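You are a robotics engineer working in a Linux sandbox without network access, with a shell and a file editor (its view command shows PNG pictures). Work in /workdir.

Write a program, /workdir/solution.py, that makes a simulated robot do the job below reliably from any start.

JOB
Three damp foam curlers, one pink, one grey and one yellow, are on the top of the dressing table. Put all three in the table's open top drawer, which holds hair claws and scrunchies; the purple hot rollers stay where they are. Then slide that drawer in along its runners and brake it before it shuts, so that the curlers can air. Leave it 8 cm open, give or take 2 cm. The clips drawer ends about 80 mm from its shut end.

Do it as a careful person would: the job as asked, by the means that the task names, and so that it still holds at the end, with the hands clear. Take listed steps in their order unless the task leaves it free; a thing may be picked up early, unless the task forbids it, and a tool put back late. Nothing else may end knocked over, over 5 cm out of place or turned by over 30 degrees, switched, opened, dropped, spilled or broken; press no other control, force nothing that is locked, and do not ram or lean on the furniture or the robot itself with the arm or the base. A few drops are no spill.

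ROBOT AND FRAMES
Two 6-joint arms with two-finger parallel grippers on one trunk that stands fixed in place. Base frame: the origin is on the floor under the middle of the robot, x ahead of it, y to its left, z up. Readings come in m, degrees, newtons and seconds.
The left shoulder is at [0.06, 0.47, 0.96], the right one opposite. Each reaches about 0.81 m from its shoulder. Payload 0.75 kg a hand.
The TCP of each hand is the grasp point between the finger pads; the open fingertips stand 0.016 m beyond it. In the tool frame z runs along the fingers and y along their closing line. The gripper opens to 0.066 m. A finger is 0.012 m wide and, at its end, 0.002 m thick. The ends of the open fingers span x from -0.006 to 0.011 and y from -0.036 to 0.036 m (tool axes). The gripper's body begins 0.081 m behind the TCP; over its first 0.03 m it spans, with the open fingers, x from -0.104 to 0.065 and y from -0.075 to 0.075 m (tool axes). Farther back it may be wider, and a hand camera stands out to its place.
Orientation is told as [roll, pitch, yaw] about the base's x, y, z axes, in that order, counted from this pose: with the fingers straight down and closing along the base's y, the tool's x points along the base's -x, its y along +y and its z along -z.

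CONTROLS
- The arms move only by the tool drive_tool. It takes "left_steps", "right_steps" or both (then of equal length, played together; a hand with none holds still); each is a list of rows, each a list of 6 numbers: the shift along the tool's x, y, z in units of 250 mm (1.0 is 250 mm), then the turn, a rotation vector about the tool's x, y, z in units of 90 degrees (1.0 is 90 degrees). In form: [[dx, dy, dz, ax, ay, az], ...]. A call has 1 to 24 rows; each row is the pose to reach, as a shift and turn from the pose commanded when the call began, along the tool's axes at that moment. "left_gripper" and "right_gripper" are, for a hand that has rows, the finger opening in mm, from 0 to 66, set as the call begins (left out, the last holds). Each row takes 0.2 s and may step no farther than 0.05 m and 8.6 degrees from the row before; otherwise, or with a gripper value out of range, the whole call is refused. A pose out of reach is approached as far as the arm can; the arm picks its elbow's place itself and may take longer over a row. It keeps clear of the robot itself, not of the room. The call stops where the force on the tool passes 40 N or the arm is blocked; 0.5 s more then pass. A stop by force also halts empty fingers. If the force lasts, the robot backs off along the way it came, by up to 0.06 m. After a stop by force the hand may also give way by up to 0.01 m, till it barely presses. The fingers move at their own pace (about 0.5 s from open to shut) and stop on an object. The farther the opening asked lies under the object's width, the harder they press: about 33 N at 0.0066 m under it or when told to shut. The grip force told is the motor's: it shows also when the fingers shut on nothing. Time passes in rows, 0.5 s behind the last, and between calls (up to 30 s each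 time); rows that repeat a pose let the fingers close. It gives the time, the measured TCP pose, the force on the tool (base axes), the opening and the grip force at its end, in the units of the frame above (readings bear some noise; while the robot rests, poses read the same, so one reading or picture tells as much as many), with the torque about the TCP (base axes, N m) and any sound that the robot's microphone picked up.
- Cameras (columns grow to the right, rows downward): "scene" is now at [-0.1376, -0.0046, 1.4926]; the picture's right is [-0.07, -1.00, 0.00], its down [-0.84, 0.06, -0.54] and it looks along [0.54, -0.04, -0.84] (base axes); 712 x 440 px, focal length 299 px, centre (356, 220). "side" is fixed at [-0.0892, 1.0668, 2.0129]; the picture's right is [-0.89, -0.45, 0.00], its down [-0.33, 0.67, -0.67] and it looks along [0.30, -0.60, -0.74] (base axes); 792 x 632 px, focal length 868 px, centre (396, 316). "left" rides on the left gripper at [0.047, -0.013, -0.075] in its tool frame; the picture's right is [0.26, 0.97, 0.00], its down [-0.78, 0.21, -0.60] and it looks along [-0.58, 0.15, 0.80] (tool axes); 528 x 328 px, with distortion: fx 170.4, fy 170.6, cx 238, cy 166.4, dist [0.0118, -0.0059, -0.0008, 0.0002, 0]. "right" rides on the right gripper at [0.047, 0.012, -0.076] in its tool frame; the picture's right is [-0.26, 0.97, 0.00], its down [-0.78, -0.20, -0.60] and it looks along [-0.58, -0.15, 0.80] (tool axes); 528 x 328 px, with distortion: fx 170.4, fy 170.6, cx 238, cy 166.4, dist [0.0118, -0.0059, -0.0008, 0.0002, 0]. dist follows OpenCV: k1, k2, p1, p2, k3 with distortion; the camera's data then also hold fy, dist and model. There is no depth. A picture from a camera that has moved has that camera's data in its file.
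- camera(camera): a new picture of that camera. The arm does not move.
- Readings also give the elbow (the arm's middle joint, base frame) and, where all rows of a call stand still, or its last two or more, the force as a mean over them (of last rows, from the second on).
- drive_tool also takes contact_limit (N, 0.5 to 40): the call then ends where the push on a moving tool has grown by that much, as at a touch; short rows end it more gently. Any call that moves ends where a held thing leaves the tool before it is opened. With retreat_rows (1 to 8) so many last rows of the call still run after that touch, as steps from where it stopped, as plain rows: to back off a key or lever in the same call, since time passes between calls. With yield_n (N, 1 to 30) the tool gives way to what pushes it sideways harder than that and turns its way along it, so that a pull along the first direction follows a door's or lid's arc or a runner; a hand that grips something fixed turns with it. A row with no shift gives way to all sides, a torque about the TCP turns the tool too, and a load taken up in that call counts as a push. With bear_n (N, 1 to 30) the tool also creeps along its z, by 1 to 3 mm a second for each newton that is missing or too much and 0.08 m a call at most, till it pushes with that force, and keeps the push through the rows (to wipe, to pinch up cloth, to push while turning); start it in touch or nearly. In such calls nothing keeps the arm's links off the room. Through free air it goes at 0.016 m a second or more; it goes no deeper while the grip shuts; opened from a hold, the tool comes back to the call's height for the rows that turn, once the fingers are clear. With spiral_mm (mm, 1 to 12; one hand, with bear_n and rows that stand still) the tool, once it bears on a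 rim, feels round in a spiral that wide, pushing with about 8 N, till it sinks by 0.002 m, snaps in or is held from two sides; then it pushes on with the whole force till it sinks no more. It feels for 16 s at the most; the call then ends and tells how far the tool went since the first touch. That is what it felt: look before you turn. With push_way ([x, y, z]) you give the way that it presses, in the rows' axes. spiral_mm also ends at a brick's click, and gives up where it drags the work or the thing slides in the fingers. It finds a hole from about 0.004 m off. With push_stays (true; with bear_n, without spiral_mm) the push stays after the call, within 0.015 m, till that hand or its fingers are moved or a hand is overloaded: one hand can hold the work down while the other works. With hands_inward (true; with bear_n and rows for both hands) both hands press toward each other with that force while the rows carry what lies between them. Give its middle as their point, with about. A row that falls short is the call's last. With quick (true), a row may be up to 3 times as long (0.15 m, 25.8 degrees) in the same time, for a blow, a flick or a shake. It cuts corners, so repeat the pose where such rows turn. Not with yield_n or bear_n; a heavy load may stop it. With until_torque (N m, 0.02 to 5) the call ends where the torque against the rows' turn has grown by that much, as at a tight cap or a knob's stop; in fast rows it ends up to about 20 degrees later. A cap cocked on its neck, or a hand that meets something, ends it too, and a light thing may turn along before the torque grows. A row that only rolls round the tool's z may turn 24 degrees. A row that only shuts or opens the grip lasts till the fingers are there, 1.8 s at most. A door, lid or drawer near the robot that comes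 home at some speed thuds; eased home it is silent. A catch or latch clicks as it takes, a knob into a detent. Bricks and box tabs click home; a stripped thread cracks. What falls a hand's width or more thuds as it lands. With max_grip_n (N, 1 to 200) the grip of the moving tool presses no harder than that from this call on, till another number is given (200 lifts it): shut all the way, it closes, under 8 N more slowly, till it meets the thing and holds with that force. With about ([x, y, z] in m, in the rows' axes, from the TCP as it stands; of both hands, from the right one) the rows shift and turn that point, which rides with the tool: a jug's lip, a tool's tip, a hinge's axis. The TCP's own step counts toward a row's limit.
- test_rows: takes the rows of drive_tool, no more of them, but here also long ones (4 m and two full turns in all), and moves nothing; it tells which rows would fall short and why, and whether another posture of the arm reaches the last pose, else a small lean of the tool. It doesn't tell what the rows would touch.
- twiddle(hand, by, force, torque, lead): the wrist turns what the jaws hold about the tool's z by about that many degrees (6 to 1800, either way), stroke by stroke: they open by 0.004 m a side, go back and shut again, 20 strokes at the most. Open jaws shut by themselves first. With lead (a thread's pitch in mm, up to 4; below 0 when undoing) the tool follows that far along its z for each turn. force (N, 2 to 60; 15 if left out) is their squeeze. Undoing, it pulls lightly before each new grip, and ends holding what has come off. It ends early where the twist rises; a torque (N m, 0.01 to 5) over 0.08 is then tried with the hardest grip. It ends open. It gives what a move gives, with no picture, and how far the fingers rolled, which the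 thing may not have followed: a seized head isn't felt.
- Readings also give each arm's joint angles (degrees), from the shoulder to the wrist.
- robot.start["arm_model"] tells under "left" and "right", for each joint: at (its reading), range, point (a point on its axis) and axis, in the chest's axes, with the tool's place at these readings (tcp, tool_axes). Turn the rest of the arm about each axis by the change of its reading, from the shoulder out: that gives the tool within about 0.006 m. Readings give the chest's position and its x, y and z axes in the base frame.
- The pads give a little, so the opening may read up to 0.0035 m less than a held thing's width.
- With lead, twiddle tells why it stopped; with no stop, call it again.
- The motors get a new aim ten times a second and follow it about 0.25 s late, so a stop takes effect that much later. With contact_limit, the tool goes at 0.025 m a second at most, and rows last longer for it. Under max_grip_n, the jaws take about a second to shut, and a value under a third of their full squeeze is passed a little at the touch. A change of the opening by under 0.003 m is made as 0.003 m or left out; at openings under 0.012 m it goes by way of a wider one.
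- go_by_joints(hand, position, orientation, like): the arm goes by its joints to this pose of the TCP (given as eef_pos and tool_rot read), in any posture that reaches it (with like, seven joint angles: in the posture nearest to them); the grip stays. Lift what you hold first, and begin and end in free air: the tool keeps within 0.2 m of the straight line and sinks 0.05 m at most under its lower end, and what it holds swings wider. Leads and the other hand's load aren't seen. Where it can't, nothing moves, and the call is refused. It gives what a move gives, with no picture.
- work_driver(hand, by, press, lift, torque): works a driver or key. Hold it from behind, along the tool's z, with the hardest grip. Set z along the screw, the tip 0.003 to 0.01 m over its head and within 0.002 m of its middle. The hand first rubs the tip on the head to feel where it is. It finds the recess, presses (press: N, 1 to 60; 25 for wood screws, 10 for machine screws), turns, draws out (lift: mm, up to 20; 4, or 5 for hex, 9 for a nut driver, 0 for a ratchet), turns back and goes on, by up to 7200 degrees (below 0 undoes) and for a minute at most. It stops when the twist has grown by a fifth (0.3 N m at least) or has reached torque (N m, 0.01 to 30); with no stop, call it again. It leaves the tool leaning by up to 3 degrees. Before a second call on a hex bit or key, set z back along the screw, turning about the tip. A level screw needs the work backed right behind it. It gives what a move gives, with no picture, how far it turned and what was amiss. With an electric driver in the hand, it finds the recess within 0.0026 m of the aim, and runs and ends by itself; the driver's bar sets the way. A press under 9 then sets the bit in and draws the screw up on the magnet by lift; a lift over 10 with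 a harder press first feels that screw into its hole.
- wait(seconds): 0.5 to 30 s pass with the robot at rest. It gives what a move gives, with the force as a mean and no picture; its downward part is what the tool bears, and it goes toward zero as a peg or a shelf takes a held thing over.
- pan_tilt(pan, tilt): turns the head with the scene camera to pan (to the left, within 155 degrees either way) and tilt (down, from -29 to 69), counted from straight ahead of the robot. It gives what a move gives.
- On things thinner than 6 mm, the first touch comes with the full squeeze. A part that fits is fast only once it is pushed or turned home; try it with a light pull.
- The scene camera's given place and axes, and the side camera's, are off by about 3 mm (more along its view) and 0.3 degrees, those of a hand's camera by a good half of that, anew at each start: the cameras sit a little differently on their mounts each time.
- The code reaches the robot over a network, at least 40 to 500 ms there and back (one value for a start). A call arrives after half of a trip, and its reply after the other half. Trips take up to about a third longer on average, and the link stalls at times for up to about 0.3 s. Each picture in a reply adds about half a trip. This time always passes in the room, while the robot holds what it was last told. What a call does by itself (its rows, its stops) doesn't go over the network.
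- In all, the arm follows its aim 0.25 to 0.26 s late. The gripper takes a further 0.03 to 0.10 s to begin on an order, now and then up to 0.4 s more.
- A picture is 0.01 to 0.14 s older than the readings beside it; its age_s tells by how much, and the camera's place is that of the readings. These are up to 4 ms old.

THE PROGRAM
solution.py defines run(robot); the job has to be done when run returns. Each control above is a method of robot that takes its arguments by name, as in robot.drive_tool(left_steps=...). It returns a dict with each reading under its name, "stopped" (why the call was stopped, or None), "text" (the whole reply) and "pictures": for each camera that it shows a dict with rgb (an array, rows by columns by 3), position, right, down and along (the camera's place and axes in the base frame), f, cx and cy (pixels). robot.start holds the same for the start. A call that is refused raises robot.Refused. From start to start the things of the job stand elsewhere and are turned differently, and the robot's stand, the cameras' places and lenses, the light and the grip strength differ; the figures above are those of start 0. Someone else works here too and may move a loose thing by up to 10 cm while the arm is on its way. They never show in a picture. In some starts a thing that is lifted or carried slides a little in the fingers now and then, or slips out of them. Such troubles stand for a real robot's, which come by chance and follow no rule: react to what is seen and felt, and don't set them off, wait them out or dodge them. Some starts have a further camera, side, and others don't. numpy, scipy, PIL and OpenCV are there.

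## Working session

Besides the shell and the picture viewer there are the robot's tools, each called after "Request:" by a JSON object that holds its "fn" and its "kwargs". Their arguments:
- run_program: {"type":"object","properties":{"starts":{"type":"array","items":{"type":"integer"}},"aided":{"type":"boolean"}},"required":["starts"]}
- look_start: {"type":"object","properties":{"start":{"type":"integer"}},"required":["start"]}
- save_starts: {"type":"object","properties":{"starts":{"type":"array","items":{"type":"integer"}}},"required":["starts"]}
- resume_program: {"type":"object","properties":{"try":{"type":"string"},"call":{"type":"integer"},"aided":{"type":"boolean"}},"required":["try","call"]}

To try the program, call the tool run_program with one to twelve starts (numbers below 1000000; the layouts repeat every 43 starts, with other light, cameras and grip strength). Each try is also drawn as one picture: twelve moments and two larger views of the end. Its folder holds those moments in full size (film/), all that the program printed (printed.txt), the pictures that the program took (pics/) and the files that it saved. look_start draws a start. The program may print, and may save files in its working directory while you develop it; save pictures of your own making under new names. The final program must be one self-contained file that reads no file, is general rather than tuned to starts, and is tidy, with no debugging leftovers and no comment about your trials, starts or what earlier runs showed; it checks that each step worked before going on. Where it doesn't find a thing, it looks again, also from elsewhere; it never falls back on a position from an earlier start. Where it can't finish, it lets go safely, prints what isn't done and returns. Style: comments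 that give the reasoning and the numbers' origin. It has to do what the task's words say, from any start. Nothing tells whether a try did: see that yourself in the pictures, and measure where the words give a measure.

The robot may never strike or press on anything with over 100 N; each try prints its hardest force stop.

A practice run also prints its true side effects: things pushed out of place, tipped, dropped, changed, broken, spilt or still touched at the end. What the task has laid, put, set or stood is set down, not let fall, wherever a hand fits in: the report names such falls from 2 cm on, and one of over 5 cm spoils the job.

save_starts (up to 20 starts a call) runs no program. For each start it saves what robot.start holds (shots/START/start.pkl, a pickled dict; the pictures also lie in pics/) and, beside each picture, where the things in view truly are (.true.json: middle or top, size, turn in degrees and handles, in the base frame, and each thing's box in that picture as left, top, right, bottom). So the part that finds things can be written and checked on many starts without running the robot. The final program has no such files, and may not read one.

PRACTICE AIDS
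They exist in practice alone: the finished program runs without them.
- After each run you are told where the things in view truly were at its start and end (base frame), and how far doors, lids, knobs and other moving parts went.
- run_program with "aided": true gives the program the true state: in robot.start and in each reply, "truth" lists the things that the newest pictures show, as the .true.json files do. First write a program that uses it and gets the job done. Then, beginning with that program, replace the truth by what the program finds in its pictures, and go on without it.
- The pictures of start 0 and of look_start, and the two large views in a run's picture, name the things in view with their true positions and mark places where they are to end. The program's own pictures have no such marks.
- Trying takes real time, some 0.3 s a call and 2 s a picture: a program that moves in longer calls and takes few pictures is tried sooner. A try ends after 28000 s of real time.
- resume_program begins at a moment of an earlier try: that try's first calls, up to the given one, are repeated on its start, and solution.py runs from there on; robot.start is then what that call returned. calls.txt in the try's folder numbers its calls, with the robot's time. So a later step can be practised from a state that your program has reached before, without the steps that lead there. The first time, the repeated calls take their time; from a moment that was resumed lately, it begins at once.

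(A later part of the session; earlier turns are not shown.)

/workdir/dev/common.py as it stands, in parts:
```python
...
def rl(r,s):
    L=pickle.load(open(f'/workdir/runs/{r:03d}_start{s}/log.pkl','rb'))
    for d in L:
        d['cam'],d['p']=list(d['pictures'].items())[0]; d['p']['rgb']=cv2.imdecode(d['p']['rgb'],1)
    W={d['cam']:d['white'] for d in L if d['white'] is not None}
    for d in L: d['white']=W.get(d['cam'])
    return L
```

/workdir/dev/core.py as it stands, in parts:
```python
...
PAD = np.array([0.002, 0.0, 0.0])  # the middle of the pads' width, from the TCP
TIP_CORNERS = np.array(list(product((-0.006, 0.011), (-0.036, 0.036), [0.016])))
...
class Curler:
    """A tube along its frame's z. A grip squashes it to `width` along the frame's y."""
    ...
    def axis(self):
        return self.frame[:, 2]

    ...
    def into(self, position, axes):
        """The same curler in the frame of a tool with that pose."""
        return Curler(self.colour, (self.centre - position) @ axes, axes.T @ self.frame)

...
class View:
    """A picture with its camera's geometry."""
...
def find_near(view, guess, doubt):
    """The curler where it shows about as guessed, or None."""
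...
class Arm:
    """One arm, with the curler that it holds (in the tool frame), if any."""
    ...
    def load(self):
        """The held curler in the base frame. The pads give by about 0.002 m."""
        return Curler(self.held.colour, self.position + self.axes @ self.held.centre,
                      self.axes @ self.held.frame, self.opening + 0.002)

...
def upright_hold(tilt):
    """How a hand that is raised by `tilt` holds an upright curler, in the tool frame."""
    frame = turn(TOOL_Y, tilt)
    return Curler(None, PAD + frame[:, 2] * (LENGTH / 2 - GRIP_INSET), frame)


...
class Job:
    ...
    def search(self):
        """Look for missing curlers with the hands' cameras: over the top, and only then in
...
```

Request:
{"fn": "run_program", "kwargs": {"starts": [296213,289028,254783,22597,108931,383967,255586,357577,238992,240022], "aided": true}}

```text
start 296213: the program ran to its end; ended at 54 s after 34 calls; force stops 0; side effects: none; picture: runs/041_start296213/film.png
truly, at the start (base frame, m): foam curler middle [0.607, 0.088, 0.891], turned 154.0 degrees; clips drawer top [0.583, -0.143, 0.665], turned -96.0 degrees; foam curler middle [0.615, 0.273, 0.891], turned 169.0 degrees; foam curler middle [0.709, 0.333, 0.891], turned -13.0 degrees; clips drawer middle [0.515, -0.137, 0.699], slid to 0.21 (shut 0.0, open 0.385); nail polish cap middle [0.597, -0.215, 0.902], turned -96.0 degrees; makeup brush middle [0.585, -0.035, 0.866], turned -96.0 degrees; nail polish bottle middle [0.597, -0.215, 0.879], turned -96.0 degrees; scrunchie middle [0.394, -0.152, 0.675], turned -92.0 degrees; scrunchie middle [0.406, -0.051, 0.675], turned -98.0 degrees; hair claw jaw middle [0.403, -0.265, 0.68], turned to -0.0 degrees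 (shut 0.0, open 42.0); hair claw jaw middle [0.389, 0.041, 0.68], turned to -0.0 degrees (shut 0.0, open 42.0); hair claw middle [0.406, 0.038, 0.688], turned -100.0 degrees; hair claw middle [0.42, -0.269, 0.688], turned -104.0 degrees
truly, at the end (base frame, m): foam curler middle [0.607, 0.088, 0.891], turned 154.0 degrees; clips drawer top [0.583, -0.143, 0.665], turned -96.0 degrees; foam curler middle [0.615, 0.273, 0.891], turned 169.0 degrees; foam curler middle [0.709, 0.333, 0.891], turned -13.0 degrees; clips drawer middle [0.515, -0.137, 0.699], slid to 0.2101 (shut 0.0, open 0.385); makeup brush middle [0.585, -0.035, 0.866], turned -96.0 degrees; nail polish cap middle [0.597, -0.215, 0.902], turned -96.0 degrees; nail polish bottle middle [0.597, -0.215, 0.879], turned -96.0 degrees; scrunchie middle [0.406, -0.051, 0.675], turned -98.0 degrees; scrunchie middle [0.506, -0.061, 0.675], turned -100.0 degrees; scrunchie middle [0.394, -0.152, 0.675], turned -92.0 degrees; hair claw middle [0.465, 0.033, 0.688], turned -94.0 degrees; hair claw jaw middle [0.447, 0.034, 0.68], turned to -0.0 degrees (shut 0.0, open 42.0); hair claw jaw middle [0.512, 0.027, 0.68], turned to -0.0 degrees (shut 0.0, open 42.0); hair claw middle [0.406, 0.038, 0.688], turned -100.0 degrees; hair claw middle [0.53, 0.027, 0.688], turned -90.0 degrees
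truly, parts that move: clips drawer slides from 0 (shut) to 385 (open) mm: 210 at the start, 210 to 210.1 on the way, 210.1 at the end; hair claw jaw turns from 0 (shut) to 42 (open) degrees: -0 at the start, -0 to -0 on the way, -0 at the end; hair claw jaw turns from 0 (shut) to 42 (open) degrees: -0 at the start, -0 to -0 on the way, -0 at the end; wax warmer dial turns from 0 (shut) to 180 (open) degrees: 0 at the start, 0 to 0 on the way, 0 at the end; hair claw jaw turns from 0 (shut) to 42 (open) degrees: -0 at the start, -0 to -0 on the way, -0 at the end; hair claw jaw turns from 0 (shut) to 42 (open) degrees: -0 at the start, -0 to -0 on the way, -0 at the end; hair claw jaw turns from 0 (shut) to 42 (open) degrees: -0 at the start, -0 to -0 on the way, -0 at the end; hair claw jaw turns from 0 (shut) to 42 (open) degrees: -0 at the start, -0 to -0 on the way, -0 at the end
right 0 gap 177 [(19, -0.3), (20, -0.3), (22, -0.3), (22, -1.4)]
right 0 gap 177 [(-6, -0.1), (-7, 0.3), (-7, 0.7), (-7, 1.1)]

start 289028: the program ran to its end; ended at 55 s after 33 calls; force stops 0; side effects: none; picture: runs/041_start289028/film.png
truly, at the start (base frame, m): foam curler middle [0.53, 0.122, 0.891], turned 8.0 degrees; clips drawer top [0.575, -0.193, 0.665], turned -87.0 degrees; foam curler middle [0.53, 0.283, 0.891], turned -176.0 degrees; foam curler middle [0.549, 0.223, 0.891], turned 0.0 degrees; clips drawer middle [0.506, -0.197, 0.699], slid to 0.21 (shut 0.0, open 0.385); powder compact lid middle [0.543, 0.756, 0.875], turned to -0.0 degrees (shut 0.0, open 125.0); hot roller middle [0.56, 0.627, 0.891], turned -87.0 degrees; powder compact middle [0.543, 0.756, 0.866], turned -73.0 degrees; hot roller middle [0.564, 0.557, 0.891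], turned -87.0 degrees; hot roller middle [0.568, 0.487, 0.891], turned -87.0 degrees; steamer key middle [0.678, 0.802, 0.922], slid to -0.0 (shut 0.0, open 0.002); nail polish cap middle [0.6, -0.262, 0.902], turned -87.0 degrees; makeup brush middle [0.56, -0.085, 0.866], turned -87.0 degrees; nail polish bottle middle [0.6, -0.262, 0.879], turned -87.0 degrees; hot roller switch middle [0.681, 0.524, 0.897], turned to -8.0 degrees (shut -8.0, open 8.0); rechargeable battery middle [0.545, 0.356, 0.867], turned -87.0 degrees
truly, at the end (base frame, m): foam curler middle [0.53, 0.122, 0.891], turned 8.0 degrees; clips drawer top [0.574, -0.193, 0.665], turned -87.0 degrees; foam curler middle [0.53, 0.283, 0.891], turned -176.0 degrees; foam curler middle [0.549, 0.223, 0.891], turned 0.0 degrees; clips drawer middle [0.505, -0.197, 0.699], slid to 0.2111 (shut 0.0, open 0.385); makeup brush middle [0.56, -0.085, 0.866], turned -87.0 degrees; nail polish cap middle [0.6, -0.262, 0.902], turned -87.0 degrees; nail polish bottle middle [0.6, -0.262, 0.879], turned -87.0 degrees; scrunchie middle [0.484, -0.124, 0.675], turned -91.0 degrees; scrunchie middle [0.384, -0.13, 0.675], turned -89.0 degrees; scrunchie middle [0.388, -0.232, 0.675], turned -83.0 degrees; hair claw middle [0.43, -0.038, 0.688], turned -85.0 degrees; hair claw jaw middle [0.412, -0.039, 0.68], turned to -0.0 degrees (shut 0.0, open 42.0); hair claw jaw middle [0.477, -0.036, 0.68], turned to -0.0 degrees (shut 0.0, open 42.0); hair claw middle [0.371, -0.042, 0.688], turned -91.0 degrees; hair claw middle [0.494, -0.034, 0.688], turned -82.0 degrees
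truly, parts that move: clips drawer slides from 0 (shut) to 385 (open) mm: 210 at the start, 210 to 211.1 on the way, 211.1 at the end; powder compact lid turns from 0 (shut) to 125 (open) degrees: -0 at the start, -0 to -0 on the way, -0 at the end; steamer key slides from 0 (shut) to 2 (open) mm: -0 at the start, -0 to -0 on the way, -0 at the end; hot roller switch turns from -8 (shut) to 8 (open) degrees: -8 at the start, -8 to -8 on the way, -8 at the end; hair claw jaw turns from 0 (shut) to 42 (open) degrees: -0 at the start, -0 to -0 on the way, -0 at the end; hair claw jaw turns from 0 (shut) to 42 (open) degrees: -0 at the start, -0 to -0 on the way, -0 at the end; hair claw jaw turns from 0 (shut) to 42 (open) degrees: -0 at the start, -0 to -0 on the way, -0 at the end; hair claw jaw turns from 0 (shut) to 42 (open) degrees: -0 at the start, -0 to -0 on the way, -0 at the end
right 0 gap 180 [(9, 0.1), (12, -0.3), (15, -0.3), (14, -2.3)]
right 0 gap 180 [(-13, 0.2), (-14, 0.3), (-14, 0.4), (-13, 1.1)]

start 254783: the program ran to its end; ended at 54 s after 33 calls; force stops 0; side effects: none; picture: runs/041_start254783/film.png
truly, at the start (base frame, m): foam curler middle [0.622, 0.182, 0.891], turned 168.0 degrees; clips drawer top [0.625, -0.103, 0.665], turned -86.0 degrees; foam curler middle [0.573, 0.317, 0.891], turned 91.0 degrees; foam curler middle [0.697, 0.389, 0.891], turned 105.0 degrees; clips drawer middle [0.557, -0.108, 0.699], slid to 0.21 (shut 0.0, open 0.385); makeup brush middle [0.608, 0.005, 0.866], turned -86.0 degrees; nail polish cap middle [0.651, -0.171, 0.902], turned -86.0 degrees; nail polish bottle middle [0.651, -0.171, 0.879], turned -86.0 degrees; scrunchie middle [0.435, -0.042, 0.675], turned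 -88.0 degrees; hair claw jaw middle [0.402, 0.045, 0.68], turned to -0.0 degrees (shut 0.0, open 42.0); scrunchie middle [0.44, -0.144, 0.675], turned -82.0 degrees; hair claw middle [0.42, 0.045, 0.688], turned -90.0 degrees
truly, at the end (base frame, m): foam curler middle [0.622, 0.182, 0.891], turned 168.0 degrees; clips drawer top [0.623, -0.103, 0.665], turned -86.0 degrees; foam curler middle [0.573, 0.317, 0.891], turned 91.0 degrees; foam curler middle [0.697, 0.389, 0.891], turned 105.0 degrees; clips drawer middle [0.554, -0.108, 0.699], slid to 0.2122 (shut 0.0, open 0.385); makeup brush middle [0.608, 0.005, 0.866], turned -86.0 degrees; nail polish bottle middle [0.651, -0.171, 0.879], turned -86.0 degrees; nail polish cap middle [0.651, -0.171, 0.902], turned -86.0 degrees; scrunchie middle [0.438, -0.144, 0.675], turned -82.0 degrees; scrunchie middle [0.432, -0.043, 0.675], turned -88.0 degrees; scrunchie middle [0.532, -0.035, 0.675], turned -90.0 degrees; hair claw middle [0.476, 0.05, 0.688], turned -84.0 degrees; hair claw jaw middle [0.458, 0.048, 0.68], turned to -0.0 degrees (shut 0.0, open 42.0); hair claw jaw middle [0.523, 0.052, 0.68], turned to -0.0 degrees (shut 0.0, open 42.0); hair claw middle [0.417, 0.045, 0.688], turned -90.0 degrees; hair claw middle [0.541, 0.055, 0.688], turned -81.0 degrees
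truly, parts that move: clips drawer slides from 0 (shut) to 385 (open) mm: 210 at the start, 210 to 212.2 on the way, 212.2 at the end; hair claw jaw turns from 0 (shut) to 42 (open) degrees: -0 at the start, -0 to -0 on the way, -0 at the end; hair claw jaw turns from 0 (shut) to 42 (open) degrees: -0 at the start, -0 to -0 on the way, -0 at the end; hair claw jaw turns from 0 (shut) to 42 (open) degrees: -0 at the start, -0 to -0 on the way, -0 at the end; hair claw jaw turns from 0 (shut) to 42 (open) degrees: -0 at the start, -0 to -0 on the way, -0 at the end; hair claw jaw turns from 0 (shut) to 42 (open) degrees: -0 at the start, -0 to -0 on the way, -0 at the end; hair claw jaw turns from 0 (shut) to 42 (open) degrees: -0 at the start, -0 to -0 on the way, -0 at the end; hair claw jaw turns from 0 (shut) to 42 (open) degrees: -0 at the start, -0 to -0 on the way, -0 at the end
right 0 gap 178 [(10, -0.4), (12, -0.3), (14, 0.1), (14, -1.3)]
right 0 gap 178 [(-12, 0.2), (-14, -0.1), (-16, 0.6), (-18, 0.8)]

start 22597: the program crashed; ended at 56 s after 31 calls; force stops 1, the hardest at 40 N; side effects: dresser clips is still touched; picture: runs/041_start22597/film.png
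truly, at the start (base frame, m): foam curler middle [0.725, 0.245, 0.891], turned 27.0 degrees; clips drawer top [0.591, -0.119, 0.665], turned -88.0 degrees; foam curler middle [0.587, 0.354, 0.891], turned -84.0 degrees; foam curler middle [0.593, 0.191, 0.891], turned 98.0 degrees; clips drawer middle [0.522, -0.122, 0.699], slid to 0.21 (shut 0.0, open 0.385); makeup brush middle [0.578, -0.011, 0.866], turned -88.0 degrees; nail polish cap middle [0.615, -0.189, 0.902], turned -88.0 degrees; nail polish bottle middle [0.615, -0.189, 0.879], turned -88.0 degrees; scrunchie middle [0.403, -0.053, 0.675], turned -90.0 degrees; hair claw jaw middle [0.373, 0.036, 0.68], turned to -0.0 degrees (shut 0.0, open 42.0); rechargeable battery middle [0.57, 0.43, 0.867], turned -88.0 degrees; scrunchie middle [0.405, -0.155, 0.675], turned -84.0 degrees; hair claw middle [0.391, 0.035, 0.688], turned -92.0 degrees; hair claw jaw middle [0.431, 0.037, 0.68], turned to -0.0 degrees (shut 0.0, open 42.0); hair claw middle [0.449, 0.039, 0.688], turned -86.0 degrees
truly, at the end (base frame, m): foam curler middle [0.725, 0.245, 0.891], turned 27.0 degrees; clips drawer top [0.59, -0.119, 0.665], turned -88.0 degrees; foam curler middle [0.587, 0.354, 0.891], turned -84.0 degrees; foam curler middle [0.593, 0.191, 0.891], turned 98.0 degrees; clips drawer middle [0.522, -0.122, 0.699], slid to 0.2106 (shut 0.0, open 0.385); scrunchie middle [0.402, -0.053, 0.675], turned -90.0 degrees; scrunchie middle [0.502, -0.049, 0.675], turned -92.0 degrees; scrunchie middle [0.404, -0.155, 0.675], turned -84.0 degrees; hair claw jaw middle [0.431, 0.037, 0.68], turned to -0.0 degrees (shut 0.0, open 42.0); hair claw middle [0.449, 0.039, 0.688], turned -86.0 degrees; hair claw middle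 [0.39, 0.035, 0.688], turned -92.0 degrees; hair claw jaw middle [0.496, 0.039, 0.68], turned to -0.0 degrees (shut 0.0, open 42.0); hair claw jaw middle [0.372, 0.036, 0.68], turned to -0.0 degrees (shut 0.0, open 42.0); hair claw middle [0.514, 0.042, 0.688], turned -82.0 degrees; scrunchie middle [0.602, -0.045, 0.675], turned -85.0 degrees; hair claw jaw middle [0.428, -0.265, 0.68], turned to -0.0 degrees (shut 0.0, open 42.0)
truly, parts that move: clips drawer slides from 0 (shut) to 385 (open) mm: 210 at the start, 210 to 210.6 on the way, 210.6 at the end; hair claw jaw turns from 0 (shut) to 42 (open) degrees: -0 at the start, -0 to -0 on the way, -0 at the end; hair claw jaw turns from 0 (shut) to 42 (open) degrees: -0 at the start, -0 to -0 on the way, -0 at the end; hair claw jaw turns from 0 (shut) to 42 (open) degrees: -0 at the start, -0 to -0 on the way, -0 at the end; hair claw jaw turns from 0 (shut) to 42 (open) degrees: -0 at the start, -0 to -0 on the way, -0 at the end; hair claw jaw turns from 0 (shut) to 42 (open) degrees: -0 at the start, -0 to -0 on the way, -0 at the end; hair claw jaw turns from 0 (shut) to 42 (open) degrees: -0 at the start, -0 to -0 on the way, -0 at the end; hair claw jaw turns from 0 (shut) to 42 (open) degrees: -0 at the start, -0 to -0 on the way, -0 at the end
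right 0 gap 180 [(13, -0.3), (15, -0.2), (18, -0.2), (19, -0.8)]
Traceback (most recent call last):
  File "solution.py", line 1415, in run
    try: _run(_R(robot))
         ~~~~^^^^^^^^^^^
  File "solution.py", line 1437, in _run
    a.move(np.append(p[:2],.745)+s*d*T.inward,ax,step=.004); w.append((int(round((a.position-p)@T.inward*1000)),round(tq(),1)))
    ~~~~~~^^^^^^^^^^^^^^^^^^^^^^^^^^^^^^^^^^^^^^^^^^^^^^^^^
  File "solution.py", line 1374, in _move
    try: return _m(s, position, axes, step, **k)
                ~~^^^^^^^^^^^^^^^^^^^^^^^^^^^^^^
  File "solution.py", line 641, in move
    self.move_straight(position, axes, step, insist)
    ~~~~~~~~~~~~~~~~~~^^^^^^^^^^^^^^^^^^^^^^^^^^^^^^
  File "solution.py", line 656, in move_straight
    raise Stopped(f"the {self.side} arm was {stopped}")
<run_path>.Stopped: the right arm was stopped in row 3 (right hand): the force on the tool passed its limit at 40 N (the readings are from after the stop); the commanded pose is now the measured one

start 108931: the program ran to its end; ended at 53 s after 35 calls; force stops 0; side effects: none; picture: runs/041_start108931/film.png
truly, at the start (base frame, m): foam curler middle [0.445, 0.582, 0.891], turned -168.0 degrees; clips drawer top [0.554, 0.236, 0.665], turned -52.0 degrees; foam curler middle [0.344, 0.445, 0.891], turned -61.0 degrees; foam curler middle [0.387, 0.622, 0.891], turned 120.0 degrees; clips drawer middle [0.5, 0.193, 0.699], slid to 0.21 (shut 0.0, open 0.385); makeup brush middle [0.479, 0.315, 0.866], turned -52.0 degrees; rechargeable battery middle [0.212, 0.667, 0.867], turned -52.0 degrees; lipstick cap middle [0.283, 0.723, 0.911], turned -52.0 degrees; lipstick middle [0.283, 0.723, 0.875], turned -52.0 degrees; hair dryer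 middle [0.632, 0.462, 0.885], turned 118.0 degrees; hair dryer switch middle [0.663, 0.418, 0.911], slid to -0.0 (shut 0.0, open 0.016); battery cover middle [0.462, 0.751, 0.894], turned to -0.0 degrees (shut 0.0, open 100.0); makeup mirror head middle [0.52, 0.797, 1.06], turned to 0.0 degrees (shut 0.0, open 40.0); mirror light key middle [0.508, 0.713, 0.878], slid to -0.0 (shut 0.0, open 0.002)
truly, at the end (base frame, m): foam curler middle [0.445, 0.582, 0.891], turned -168.0 degrees; clips drawer top [0.554, 0.236, 0.665], turned -52.0 degrees; foam curler middle [0.344, 0.445, 0.891], turned -61.0 degrees; foam curler middle [0.387, 0.622, 0.891], turned 120.0 degrees; clips drawer middle [0.5, 0.193, 0.699], slid to 0.2101 (shut 0.0, open 0.385); nail polish cap middle [0.614, 0.194, 0.902], turned -52.0 degrees; nail polish bottle middle [0.614, 0.194, 0.879], turned -52.0 degrees; makeup brush middle [0.479, 0.315, 0.866], turned -52.0 degrees; scrunchie middle [0.424, 0.097, 0.675], turned -48.0 degrees; scrunchie middle [0.362, 0.178, 0.675], turned -53.0 degrees; hair claw jaw middle [0.509, 0.023, 0.68], turned to -0.0 degrees (shut 0.0, open 42.0); hair claw middle [0.524, 0.032, 0.688], turned -59.0 degrees; scrunchie middle [0.441, 0.241, 0.675], turned -56.0 degrees; hair claw jaw middle [0.332, 0.268, 0.68], turned to -0.0 degrees (shut 0.0, open 42.0); hair claw middle [0.346, 0.28, 0.688], turned -50.0 degrees; hair claw middle [0.301, 0.242, 0.688], turned -56.0 degrees
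truly, parts that move: clips drawer slides from 0 (shut) to 385 (open) mm: 210 at the start, 210 to 210.1 on the way, 210.1 at the end; hair dryer switch slides from 0 (shut) to 16 (open) mm: -0 at the start, -0 to -0 on the way, -0 at the end; battery cover turns from 0 (shut) to 100 (open) degrees: -0 at the start, -0 to -0 on the way, -0 at the end; makeup mirror head turns from 0 (shut) to 40 (open) degrees: 0 at the start, 0 to 0 on the way, 0 at the end; mirror light key slides from 0 (shut) to 2 (open) mm: -0 at the start, -0 to -0 on the way, -0 at the end; hot roller switch turns from -8 (shut) to 8 (open) degrees: -8 at the start, -8 to -8 on the way, -8 at the end; hot roller lid turns from 0 (shut) to 105 (open) degrees: -0 at the start, -0 to -0 on the way, -0 at the end; hair claw jaw turns from 0 (shut) to 42 (open) degrees: -0 at the start, -0 to -0 on the way, -0 at the end
left 25 gap 180 [(14, 0.0), (17, -0.2), (17, -0.6), (17, -0.7)]
left 25 gap 180 [(-11, -0.1), (-12, 0.4), (-12, 0.6), (-11, 1.2)]

start 383967: the program ran to its end; ended at 50 s after 32 calls; force stops 0; side effects: none; picture: runs/041_start383967/film.png
truly, at the start (base frame, m): foam curler middle [0.694, 0.236, 0.891], turned -112.0 degrees; clips drawer top [0.576, -0.109, 0.665], turned -89.0 degrees; foam curler middle [0.624, 0.301, 0.891], turned 170.0 degrees; foam curler middle [0.538, 0.228, 0.891], turned -5.0 degrees; clips drawer middle [0.508, -0.111, 0.699], slid to 0.21 (shut 0.0, open 0.385); hot roller middle [0.59, 0.711, 0.891], turned -89.0 degrees; hot roller middle [0.591, 0.641, 0.891], turned -89.0 degrees; powder compact lid middle [0.577, 0.841, 0.875], turned to -0.0 degrees (shut 0.0, open 125.0); powder compact middle [0.577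, 0.841, 0.866], turned -75.0 degrees; nail polish cap middle [0.598, -0.179, 0.902], turned -89.0 degrees; makeup brush middle [0.565, -0.001, 0.866], turned -89.0 degrees; hot roller middle [0.593, 0.571, 0.891], turned -89.0 degrees; nail polish bottle middle [0.598, -0.179, 0.879], turned -89.0 degrees; scrunchie middle [0.389, -0.141, 0.675], turned -85.0 degrees; scrunchie middle [0.389, -0.039, 0.675], turned -91.0 degrees; hair claw middle [0.379, 0.049, 0.688], turned -93.0 degrees
truly, at the end (base frame, m): foam curler middle [0.694, 0.236, 0.891], turned -112.0 degrees; clips drawer top [0.576, -0.109, 0.665], turned -89.0 degrees; foam curler middle [0.624, 0.301, 0.891], turned 170.0 degrees; foam curler middle [0.538, 0.228, 0.891], turned -5.0 degrees; clips drawer middle [0.507, -0.111, 0.699], slid to 0.21 (shut 0.0, open 0.385); makeup brush middle [0.565, -0.001, 0.866], turned -89.0 degrees; nail polish bottle middle [0.598, -0.179, 0.879], turned -89.0 degrees; nail polish cap middle [0.598, -0.179, 0.902], turned -89.0 degrees; scrunchie middle [0.489, -0.037, 0.675], turned -93.0 degrees; scrunchie middle [0.389, -0.039, 0.675], turned -91.0 degrees; scrunchie middle [0.389, -0.141, 0.675], turned -85.0 degrees; hair claw middle [0.437, 0.051, 0.688], turned -87.0 degrees; hair claw jaw middle [0.419, 0.05, 0.68], turned to -0.0 degrees (shut 0.0, open 42.0); hair claw jaw middle [0.484, 0.051, 0.68], turned to -0.0 degrees (shut 0.0, open 42.0); hair claw middle [0.379, 0.049, 0.688], turned -93.0 degrees; hair claw middle [0.502, 0.053, 0.688], turned -84.0 degrees
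truly, parts that move: clips drawer slides from 0 (shut) to 385 (open) mm: 210 at the start, 210 to 210 on the way, 210 at the end; powder compact lid turns from 0 (shut) to 125 (open) degrees: -0 at the start, -0 to -0 on the way, -0 at the end; hair claw jaw turns from 0 (shut) to 42 (open) degrees: -0 at the start, -0 to -0 on the way, -0 at the end; hair claw jaw turns from 0 (shut) to 42 (open) degrees: -0 at the start, -0 to -0 on the way, -0 at the end; hair claw jaw turns from 0 (shut) to 42 (open) degrees: -0 at the start, -0 to -0 on the way, -0 at the end; hair claw jaw turns from 0 (shut) to 42 (open) degrees: -0 at the start, -0 to -0 on the way, -0 at the end; hair claw jaw turns from 0 (shut) to 42 (open) degrees: -0 at the start, -0 to -0 on the way, -0 at the end
right 0 gap 179 [(0, -0.3), (5, 0.2), (10, 0.1), (11, -0.8)]
right 0 gap 179 [(-15, 0.3), (-18, -0.1), (-19, 0.4), (-18, 0.9)]

start 255586: the program ran to its end; ended at 57 s after 33 calls; force stops 0; side effects: none; picture: runs/041_start255586/film.png
truly, at the start (base frame, m): foam curler middle [0.656, 0.259, 0.891], turned -141.0 degrees; clips drawer top [0.559, -0.122, 0.665], turned -84.0 degrees; foam curler middle [0.507, 0.333, 0.891], turned 176.0 degrees; foam curler middle [0.609, 0.182, 0.891], turned -76.0 degrees; clips drawer middle [0.491, -0.129, 0.699], slid to 0.21 (shut 0.0, open 0.385); hot roller middle [0.508, 0.697, 0.891], turned -84.0 degrees; powder compact lid middle [0.486, 0.826, 0.875], turned to -0.0 degrees (shut 0.0, open 125.0); powder compact middle [0.486, 0.826, 0.866], turned -70.0 degrees; hot roller middle [0.515, 0.628, 0.891], turned -84.0 degrees; makeup brush middle [0.539, -0.015, 0.866], turned -84.0 degrees; hot roller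 middle [0.522, 0.558, 0.891], turned -84.0 degrees; nail polish cap middle [0.587, -0.189, 0.902], turned -84.0 degrees; nail polish bottle middle [0.587, -0.189, 0.879], turned -84.0 degrees; steamer key middle [0.619, 0.877, 0.922], slid to -0.0 (shut 0.0, open 0.002); hot roller switch middle [0.633, 0.599, 0.897], turned to -8.0 degrees (shut -8.0, open 8.0); scrunchie middle [0.367, -0.066, 0.675], turned -86.0 degrees
truly, at the end (base frame, m): foam curler middle [0.656, 0.259, 0.891], turned -141.0 degrees; clips drawer top [0.558, -0.122, 0.665], turned -84.0 degrees; foam curler middle [0.507, 0.333, 0.891], turned 176.0 degrees; foam curler middle [0.609, 0.182, 0.891], turned -76.0 degrees; clips drawer middle [0.49, -0.129, 0.699], slid to 0.2109 (shut 0.0, open 0.385); makeup brush middle [0.539, -0.015, 0.866], turned -84.0 degrees; nail polish cap middle [0.587, -0.189, 0.902], turned -84.0 degrees; nail polish bottle middle [0.587, -0.189, 0.879], turned -84.0 degrees; scrunchie middle [0.366, -0.066, 0.675], turned -86.0 degrees; scrunchie middle [0.466, -0.056, 0.675], turned -88.0 degrees; scrunchie middle [0.375, -0.168, 0.675], turned -81.0 degrees; hair claw middle [0.407, 0.027, 0.688], turned -83.0 degrees; hair claw jaw middle [0.389, 0.025, 0.68], turned to -0.0 degrees (shut 0.0, open 42.0); hair claw jaw middle [0.454, 0.031, 0.68], turned to -0.0 degrees (shut 0.0, open 42.0); hair claw middle [0.349, 0.021, 0.688], turned -89.0 degrees; hair claw middle [0.472, 0.034, 0.688], turned -79.0 degrees
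truly, parts that move: clips drawer slides from 0 (shut) to 385 (open) mm: 210 at the start, 210 to 210.9 on the way, 210.9 at the end; powder compact lid turns from 0 (shut) to 125 (open) degrees: -0 at the start, -0 to -0 on the way, -0 at the end; steamer key slides from 0 (shut) to 2 (open) mm: -0 at the start, -0 to -0 on the way, -0 at the end; hot roller switch turns from -8 (shut) to 8 (open) degrees: -8 at the start, -8 to -8 on the way, -8 at the end; hair claw jaw turns from 0 (shut) to 42 (open) degrees: -0 at the start, -0 to -0 on the way, -0 at the end; hair claw jaw turns from 0 (shut) to 42 (open) degrees: -0 at the start, -0 to -0 on the way, -0 at the end; hair claw jaw turns from 0 (shut) to 42 (open) degrees: -0 at the start, -0 to -0 on the way, -0 at the end; hair claw jaw turns from 0 (shut) to 42 (open) degrees: -0 at the start, -0 to -0 on the way, -0 at the end
right 0 gap 180 [(18, -0.3), (21, -0.3), (23, -0.4), (23, -1.9)]
right 0 gap 180 [(1, 0.3), (-5, 0.2), (-5, 0.5), (-5, 0.9)]

start 357577: the program crashed; ended at 50 s after 31 calls; force stops 1, the hardest at 40 N; side effects: dresser clips is still touched; picture: runs/041_start357577/film.png
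truly, at the start (base frame, m): foam curler middle [0.579, 0.268, 0.891], turned -96.0 degrees; clips drawer top [0.587, -0.058, 0.665], turned -91.0 degrees; foam curler middle [0.598, 0.198, 0.891], turned -10.0 degrees; foam curler middle [0.657, 0.249, 0.891], turned 172.0 degrees; clips drawer middle [0.519, -0.056, 0.699], slid to 0.21 (shut 0.0, open 0.385); nail polish cap middle [0.607, -0.128, 0.902], turned -91.0 degrees; makeup brush middle [0.58, 0.051, 0.866], turned -91.0 degrees; nail polish bottle middle [0.607, -0.128, 0.879], turned -91.0 degrees; rechargeable battery middle [0.599, 0.492, 0.867], turned -91.0 degrees; scrunchie middle [0.399, -0.081, 0.675], turned -88.0 degrees; hair claw jaw middle [0.379, 0.111, 0.68], turned to -0.0 degrees (shut 0.0, open 42.0); hair claw middle [0.397, 0.109, 0.688], turned -96.0 degrees; scrunchie middle [0.403, 0.02, 0.675], turned -93.0 degrees; hair claw jaw middle [0.437, 0.109, 0.68], turned to -0.0 degrees (shut 0.0, open 42.0); hair claw middle [0.455, 0.109, 0.688], turned -90.0 degrees; hair claw jaw middle [0.417, -0.193, 0.68], turned to -0.0 degrees (shut 0.0, open 42.0)
truly, at the end (base frame, m): foam curler middle [0.579, 0.268, 0.891], turned -96.0 degrees; clips drawer top [0.587, -0.058, 0.665], turned -91.0 degrees; foam curler middle [0.598, 0.198, 0.891], turned -10.0 degrees; foam curler middle [0.657, 0.249, 0.891], turned 172.0 degrees; clips drawer middle [0.519, -0.056, 0.699], slid to 0.21 (shut 0.0, open 0.385); scrunchie middle [0.399, -0.081, 0.675], turned -88.0 degrees; scrunchie middle [0.403, 0.02, 0.675], turned -93.0 degrees; scrunchie middle [0.503, 0.018, 0.675], turned -95.0 degrees; hair claw jaw middle [0.437, 0.109, 0.68], turned to -0.0 degrees (shut 0.0, open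 42.0); hair claw middle [0.455, 0.109, 0.688], turned -90.0 degrees; hair claw middle [0.397, 0.109, 0.688], turned -96.0 degrees; hair claw jaw middle [0.502, 0.107, 0.68], turned to -0.0 degrees (shut 0.0, open 42.0); hair claw jaw middle [0.379, 0.111, 0.68], turned to -0.0 degrees (shut 0.0, open 42.0); hair claw middle [0.52, 0.108, 0.688], turned -86.0 degrees; hair claw jaw middle [0.417, -0.193, 0.68], turned to -0.0 degrees (shut 0.0, open 42.0); hair claw middle [0.435, -0.196, 0.688], turned -99.0 degrees
truly, parts that move: clips drawer slides from 0 (shut) to 385 (open) mm: 210 at the start, 210 to 210 on the way, 210 at the end; hair claw jaw turns from 0 (shut) to 42 (open) degrees: -0 at the start, -0 to -0 on the way, -0 at the end; hair claw jaw turns from 0 (shut) to 42 (open) degrees: -0 at the start, -0 to -0 on the way, -0 at the end; hair claw jaw turns from 0 (shut) to 42 (open) degrees: -0 at the start, -0 to -0 on the way, -0 at the end; hair claw jaw turns from 0 (shut) to 42 (open) degrees: -0 at the start, -0 to -0 on the way, -0 at the end; hair claw jaw turns from 0 (shut) to 42 (open) degrees: -0 at the start, -0 to -0 on the way, -0 at the end
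right 5 gap 180 [(6, 0.1), (10, -0.2), (11, -0.2), (11, -1.1)]
Traceback (most recent call last):
  File "solution.py", line 1415, in run
    try: _run(_R(robot))
         ~~~~^^^^^^^^^^^
  File "solution.py", line 1437, in _run
    a.move(np.append(p[:2],.745)+s*d*T.inward,ax,step=.004); w.append((int(round((a.position-p)@T.inward*1000)),round(tq(),1)))
    ~~~~~~^^^^^^^^^^^^^^^^^^^^^^^^^^^^^^^^^^^^^^^^^^^^^^^^^
  File "solution.py", line 1374, in _move
    try: return _m(s, position, axes, step, **k)
                ~~^^^^^^^^^^^^^^^^^^^^^^^^^^^^^^
  File "solution.py", line 641, in move
    self.move_straight(position, axes, step, insist)
    ~~~~~~~~~~~~~~~~~~^^^^^^^^^^^^^^^^^^^^^^^^^^^^^^
  File "solution.py", line 656, in move_straight
    raise Stopped(f"the {self.side} arm was {stopped}")
<run_path>.Stopped: the right arm was stopped in row 3 (right hand): the force on the tool passed its limit at 40 N (the readings are from after the stop); the commanded pose is now the measured one

start 238992: the program ran to its end; ended at 59 s after 35 calls; force stops 0; side effects: none; picture: runs/041_start238992/film.png
truly, at the start (base frame, m): foam curler middle [0.625, 0.123, 0.891], turned -55.0 degrees; clips drawer top [0.565, -0.217, 0.665], turned -95.0 degrees; foam curler middle [0.559, 0.161, 0.891], turned 2.0 degrees; foam curler middle [0.685, 0.261, 0.891], turned -101.0 degrees; clips drawer middle [0.497, -0.211, 0.699], slid to 0.21 (shut 0.0, open 0.385); makeup brush middle [0.565, -0.108, 0.866], turned -95.0 degrees; nail polish cap middle [0.581, -0.288, 0.902], turned -95.0 degrees; hair claw jaw middle [0.368, -0.036, 0.68], turned to -0.0 degrees (shut 0.0, open 42.0); nail polish bottle middle [0.581, -0.288, 0.879],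 turned -95.0 degrees; hair claw middle [0.386, -0.039, 0.688], turned -99.0 degrees; hair claw jaw middle [0.426, -0.042, 0.68], turned to -0.0 degrees (shut 0.0, open 42.0)
truly, at the end (base frame, m): foam curler middle [0.625, 0.123, 0.891], turned -55.0 degrees; clips drawer top [0.547, -0.215, 0.665], turned -95.0 degrees; foam curler middle [0.559, 0.161, 0.891], turned 2.0 degrees; foam curler middle [0.685, 0.261, 0.891], turned -101.0 degrees; clips drawer middle [0.479, -0.21, 0.699], slid to 0.2285 (shut 0.0, open 0.385); makeup brush middle [0.565, -0.108, 0.866], turned -95.0 degrees; nail polish cap middle [0.581, -0.288, 0.902], turned -95.0 degrees; nail polish bottle middle [0.581, -0.288, 0.879], turned -95.0 degrees; scrunchie middle [0.468, -0.134, 0.675], turned -99.0 degrees; scrunchie middle [0.368, -0.126, 0.675], turned -97.0 degrees; scrunchie middle [0.358, -0.228, 0.675], turned -91.0 degrees; hair claw middle [0.425, -0.041, 0.688], turned -93.0 degrees; hair claw jaw middle [0.472, -0.046, 0.68], turned to -0.0 degrees (shut 0.0, open 42.0); hair claw jaw middle [0.407, -0.04, 0.68], turned to -0.0 degrees (shut 0.0, open 42.0); hair claw middle [0.49, -0.046, 0.688], turned -89.0 degrees; hair claw middle [0.367, -0.037, 0.688], turned -99.0 degrees
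truly, parts that move: clips drawer slides from 0 (shut) to 385 (open) mm: 210 at the start, 210 to 228.5 on the way, 228.5 at the end; hair claw jaw turns from 0 (shut) to 42 (open) degrees: -0 at the start, -0 to -0 on the way, -0 at the end; hair claw jaw turns from 0 (shut) to 42 (open) degrees: -0 at the start, -0 to -0 on the way, -0 at the end; hair claw jaw turns from 0 (shut) to 42 (open) degrees: -0 at the start, -0 to -0 on the way, -0 at the end; hair claw jaw turns from 0 (shut) to 42 (open) degrees: -0 at the start, -0 to -0 on the way, -0 at the end; hair claw jaw turns from 0 (shut) to 42 (open) degrees: -0 at the start, -0 to -0 on the way, -0 at the end; hair claw jaw turns from 0 (shut) to 42 (open) degrees: -0 at the start, -0 to -0 on the way, -0 at the end; hair claw jaw turns from 0 (shut) to 42 (open) degrees: -0 at the start, -0 to -0 on the way, -0 at the end
right 0 gap 177 [(18, -0.2), (21, 0.1), (24, -0.1), (28, -0.2)]
right 0 gap 177 [(-7, 0.3), (-12, 0.6), (-15, 0.4), (-16, 0.8)]

start 240022: the program ran to its end; ended at 64 s after 38 calls; force stops 0; side effects: none; picture: runs/041_start240022/film.png
truly, at the start (base frame, m): foam curler middle [0.279, 0.526, 0.891], turned -152.0 degrees; clips drawer top [0.532, 0.261, 0.665], turned -52.0 degrees; foam curler middle [0.22, 0.64, 0.891], turned 131.0 degrees; foam curler middle [0.347, 0.544, 0.891], turned 138.0 degrees; clips drawer middle [0.478, 0.218, 0.699], slid to 0.21 (shut 0.0, open 0.385); makeup brush middle [0.457, 0.34, 0.866], turned -52.0 degrees; hair dryer middle [0.611, 0.487, 0.885], turned 118.0 degrees; hair dryer switch middle [0.642, 0.443, 0.911], slid to -0.0 (shut 0.0, open 0.016); nail polish cap middle [0.592, 0.219, 0.902],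 turned -52.0 degrees; nail polish bottle middle [0.592, 0.219, 0.879], turned -52.0 degrees; lipstick cap middle [0.262, 0.748, 0.911], turned -52.0 degrees; rechargeable battery middle [0.192, 0.692, 0.867], turned -52.0 degrees; lipstick middle [0.262, 0.748, 0.875], turned -52.0 degrees; mirror light key middle [0.487, 0.738, 0.878], slid to -0.0 (shut 0.0, open 0.002); battery cover middle [0.442, 0.776, 0.894], turned to -0.0 degrees (shut 0.0, open 100.0); makeup mirror head middle [0.5, 0.822, 1.06], turned to 0.0 degrees (shut 0.0, open 40.0)
truly, at the end (base frame, m): foam curler middle [0.279, 0.526, 0.891], turned -152.0 degrees; clips drawer top [0.515, 0.247, 0.665], turned -52.0 degrees; foam curler middle [0.22, 0.64, 0.891], turned 131.0 degrees; foam curler middle [0.347, 0.544, 0.891], turned 138.0 degrees; clips drawer middle [0.461, 0.205, 0.699], slid to 0.2314 (shut 0.0, open 0.385); nail polish cap middle [0.592, 0.219, 0.902], turned -52.0 degrees; nail polish bottle middle [0.592, 0.219, 0.879], turned -52.0 degrees; makeup brush middle [0.457, 0.34, 0.866], turned -52.0 degrees; hair claw middle [0.485, 0.043, 0.688], turned -59.0 degrees; scrunchie middle [0.385, 0.109, 0.675], turned -48.0 degrees; hair claw jaw middle [0.469, 0.034, 0.68], turned to -0.0 degrees (shut 0.0, open 42.0); scrunchie middle [0.402, 0.252, 0.675], turned -56.0 degrees; scrunchie middle [0.324, 0.19, 0.675], turned -54.0 degrees; straightener jaw middle [0.763, 0.15, 0.905], turned to 10.0 degrees (shut 0.0, open 10.0); scrunchie middle [0.481, 0.315, 0.675], turned -49.0 degrees; hair claw jaw middle [0.345, 0.32, 0.68], turned to -0.0 degrees (shut 0.0, open 42.0)
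truly, parts that move: clips drawer slides from 0 (shut) to 385 (open) mm: 210 at the start, 210 to 231.4 on the way, 231.4 at the end; hair dryer switch slides from 0 (shut) to 16 (open) mm: -0 at the start, -0 to -0 on the way, -0 at the end; mirror light key slides from 0 (shut) to 2 (open) mm: -0 at the start, -0 to -0 on the way, -0 at the end; battery cover turns from 0 (shut) to 100 (open) degrees: -0 at the start, -0 to -0 on the way, -0 at the end; makeup mirror head turns from 0 (shut) to 40 (open) degrees: 0 at the start, 0 to 0 on the way, 0 at the end; hot roller switch turns from -8 (shut) to 8 (open) degrees: -8 at the start, -8 to -8 on the way, -8 at the end; hot roller lid turns from 0 (shut) to 105 (open) degrees: -0 at the start, -0 to -0 on the way, -0 at the end; straightener jaw turns from 0 (shut) to 10 (open) degrees: 10 at the start, 10 to 10 on the way, 10 at the end
left 25 gap 181 [(18, 0.1), (20, -0.1), (24, -0.1), (24, -0.4)]
left 25 gap 181 [(-17, 0.3), (-21, 0.4), (-24, 0.4), (-24, 0.8)]
```

```bash
cd /workdir/dev; python3 - <<'EOF'
from common import rl
from core import *
np.set_printoptions(precision=1,suppress=True)
L=rl(38,296213)
for k,(side,sl,w) in {0:('left',30,.022),1:('right',5,.033),6:('left',30,.031),7:('right',5,.024)}.items():
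    d=L[k]; a=Arm(None,d,side); h=upright_hold(sl); a.held=Curler('pink',h.centre,h.frame)
    s=find_near(View(d['p']),a.load(),(.01,.004,.012,6,12))
    if s:
        h=s.into(a.position,a.axes); print(side,h.centre*1000,np.degrees(np.arctan2(h.axis[:2],h.axis[2])),s.match,'inset',31-1000*(h.centre-PAD)@h.axis,'tips reach',31+1000*((TIP_CORNERS*[1,0,1]-h.centre)@h.axis).max())
EOF
python3 - <<'EOF'
import re,glob,numpy as np
np.set_printoptions(precision=1,suppress=True,linewidth=200)
I={'l':[],'r':[]}
for f in sorted(glob.glob('/workdir/runs/029_*/trace.txt')+glob.glob('/workdir/runs/034_*/trace.txt')):
    last=None
    for l in open(f):
        m=re.search(r'find_near.*tool \[(.*?)\] \[(.*?)\]',l)
        if m: last=np.float64(m.group(1).split()),np.float64(m.group(2).split())
        if 'fingers (0,)' in l and last is not None:
            c,a=last; s=np.radians(a[0]); ax=np.array([np.sin(s),0,np.cos(s)])
            I[l.split()[1]].append((a[0],31-(c-[2,0,0])@ax,31+max((np.array([x,0,16])-c)@ax for x in (-6,11)))); last=None
        if 'stow<' in l: last=None
for k in I:
    A=np.array(I[k]); print(k,len(A),'slant,inset,reach mean',A.mean(0),'sd',A.std(0),'min',A.min(0),'max',A.max(0))
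EOF
grep -n "GRIP_INSET\|grip_point\|upright_hold" core.py
```

```text
right [ 0.6  1.8 17.8] [-11.1  -0.9] 0.8792745135084074 inset 13.330331295955517 tips reach 30.571096526438826
left [ 5.4  1.1 13.1] [31.3  0.2] 0.7935779816513762 inset 18.010274457868874 tips reach 36.35775278783631
right [ 7.8  0.9 10.1] [2.4 7.2] 0.8212961327918065 inset 20.6163276228814 tips reach 36.851419245752155
l 49 slant,inset,reach mean [35.5 16.6 34.5] sd [12.4  8.2  8.5] min [ -5.4 -39.7 -23. ] max [71.  21.4 39.7]
r 24 slant,inset,reach mean [ 0.9 16.5 32.8] sd [6.3 1.8 1.9] min [-4.3 13.7 29.9] max [27.6 21.9 38.1]
71:GRIP_INSET = 0.017  # the TCP's way in from a curler's end: each hand gets one half
736:def grip_point(curler, axes):
738:    return curler.centre - curler.axis * (LENGTH / 2 - GRIP_INSET) - axes @ PAD
754:    return grip_point(pointing_from(curler, axes), axes) + shortfall(curler, axes) * UP
861:def upright_hold(tilt):
864:    return Curler(None, PAD + frame[:, 2] * (LENGTH / 2 - GRIP_INSET), frame)
1118:                ready = grip_point(pointing_from(curler, axes), axes) - back * axes[:, 2]
1123:                self.close_in(taker, pointing_from(curler, axes), axes, grip_point, doubt)
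1221:        passed = self.berth(self.other(arm), [(t, upright_hold(t)) for t in range(0, 26, 5)])
```

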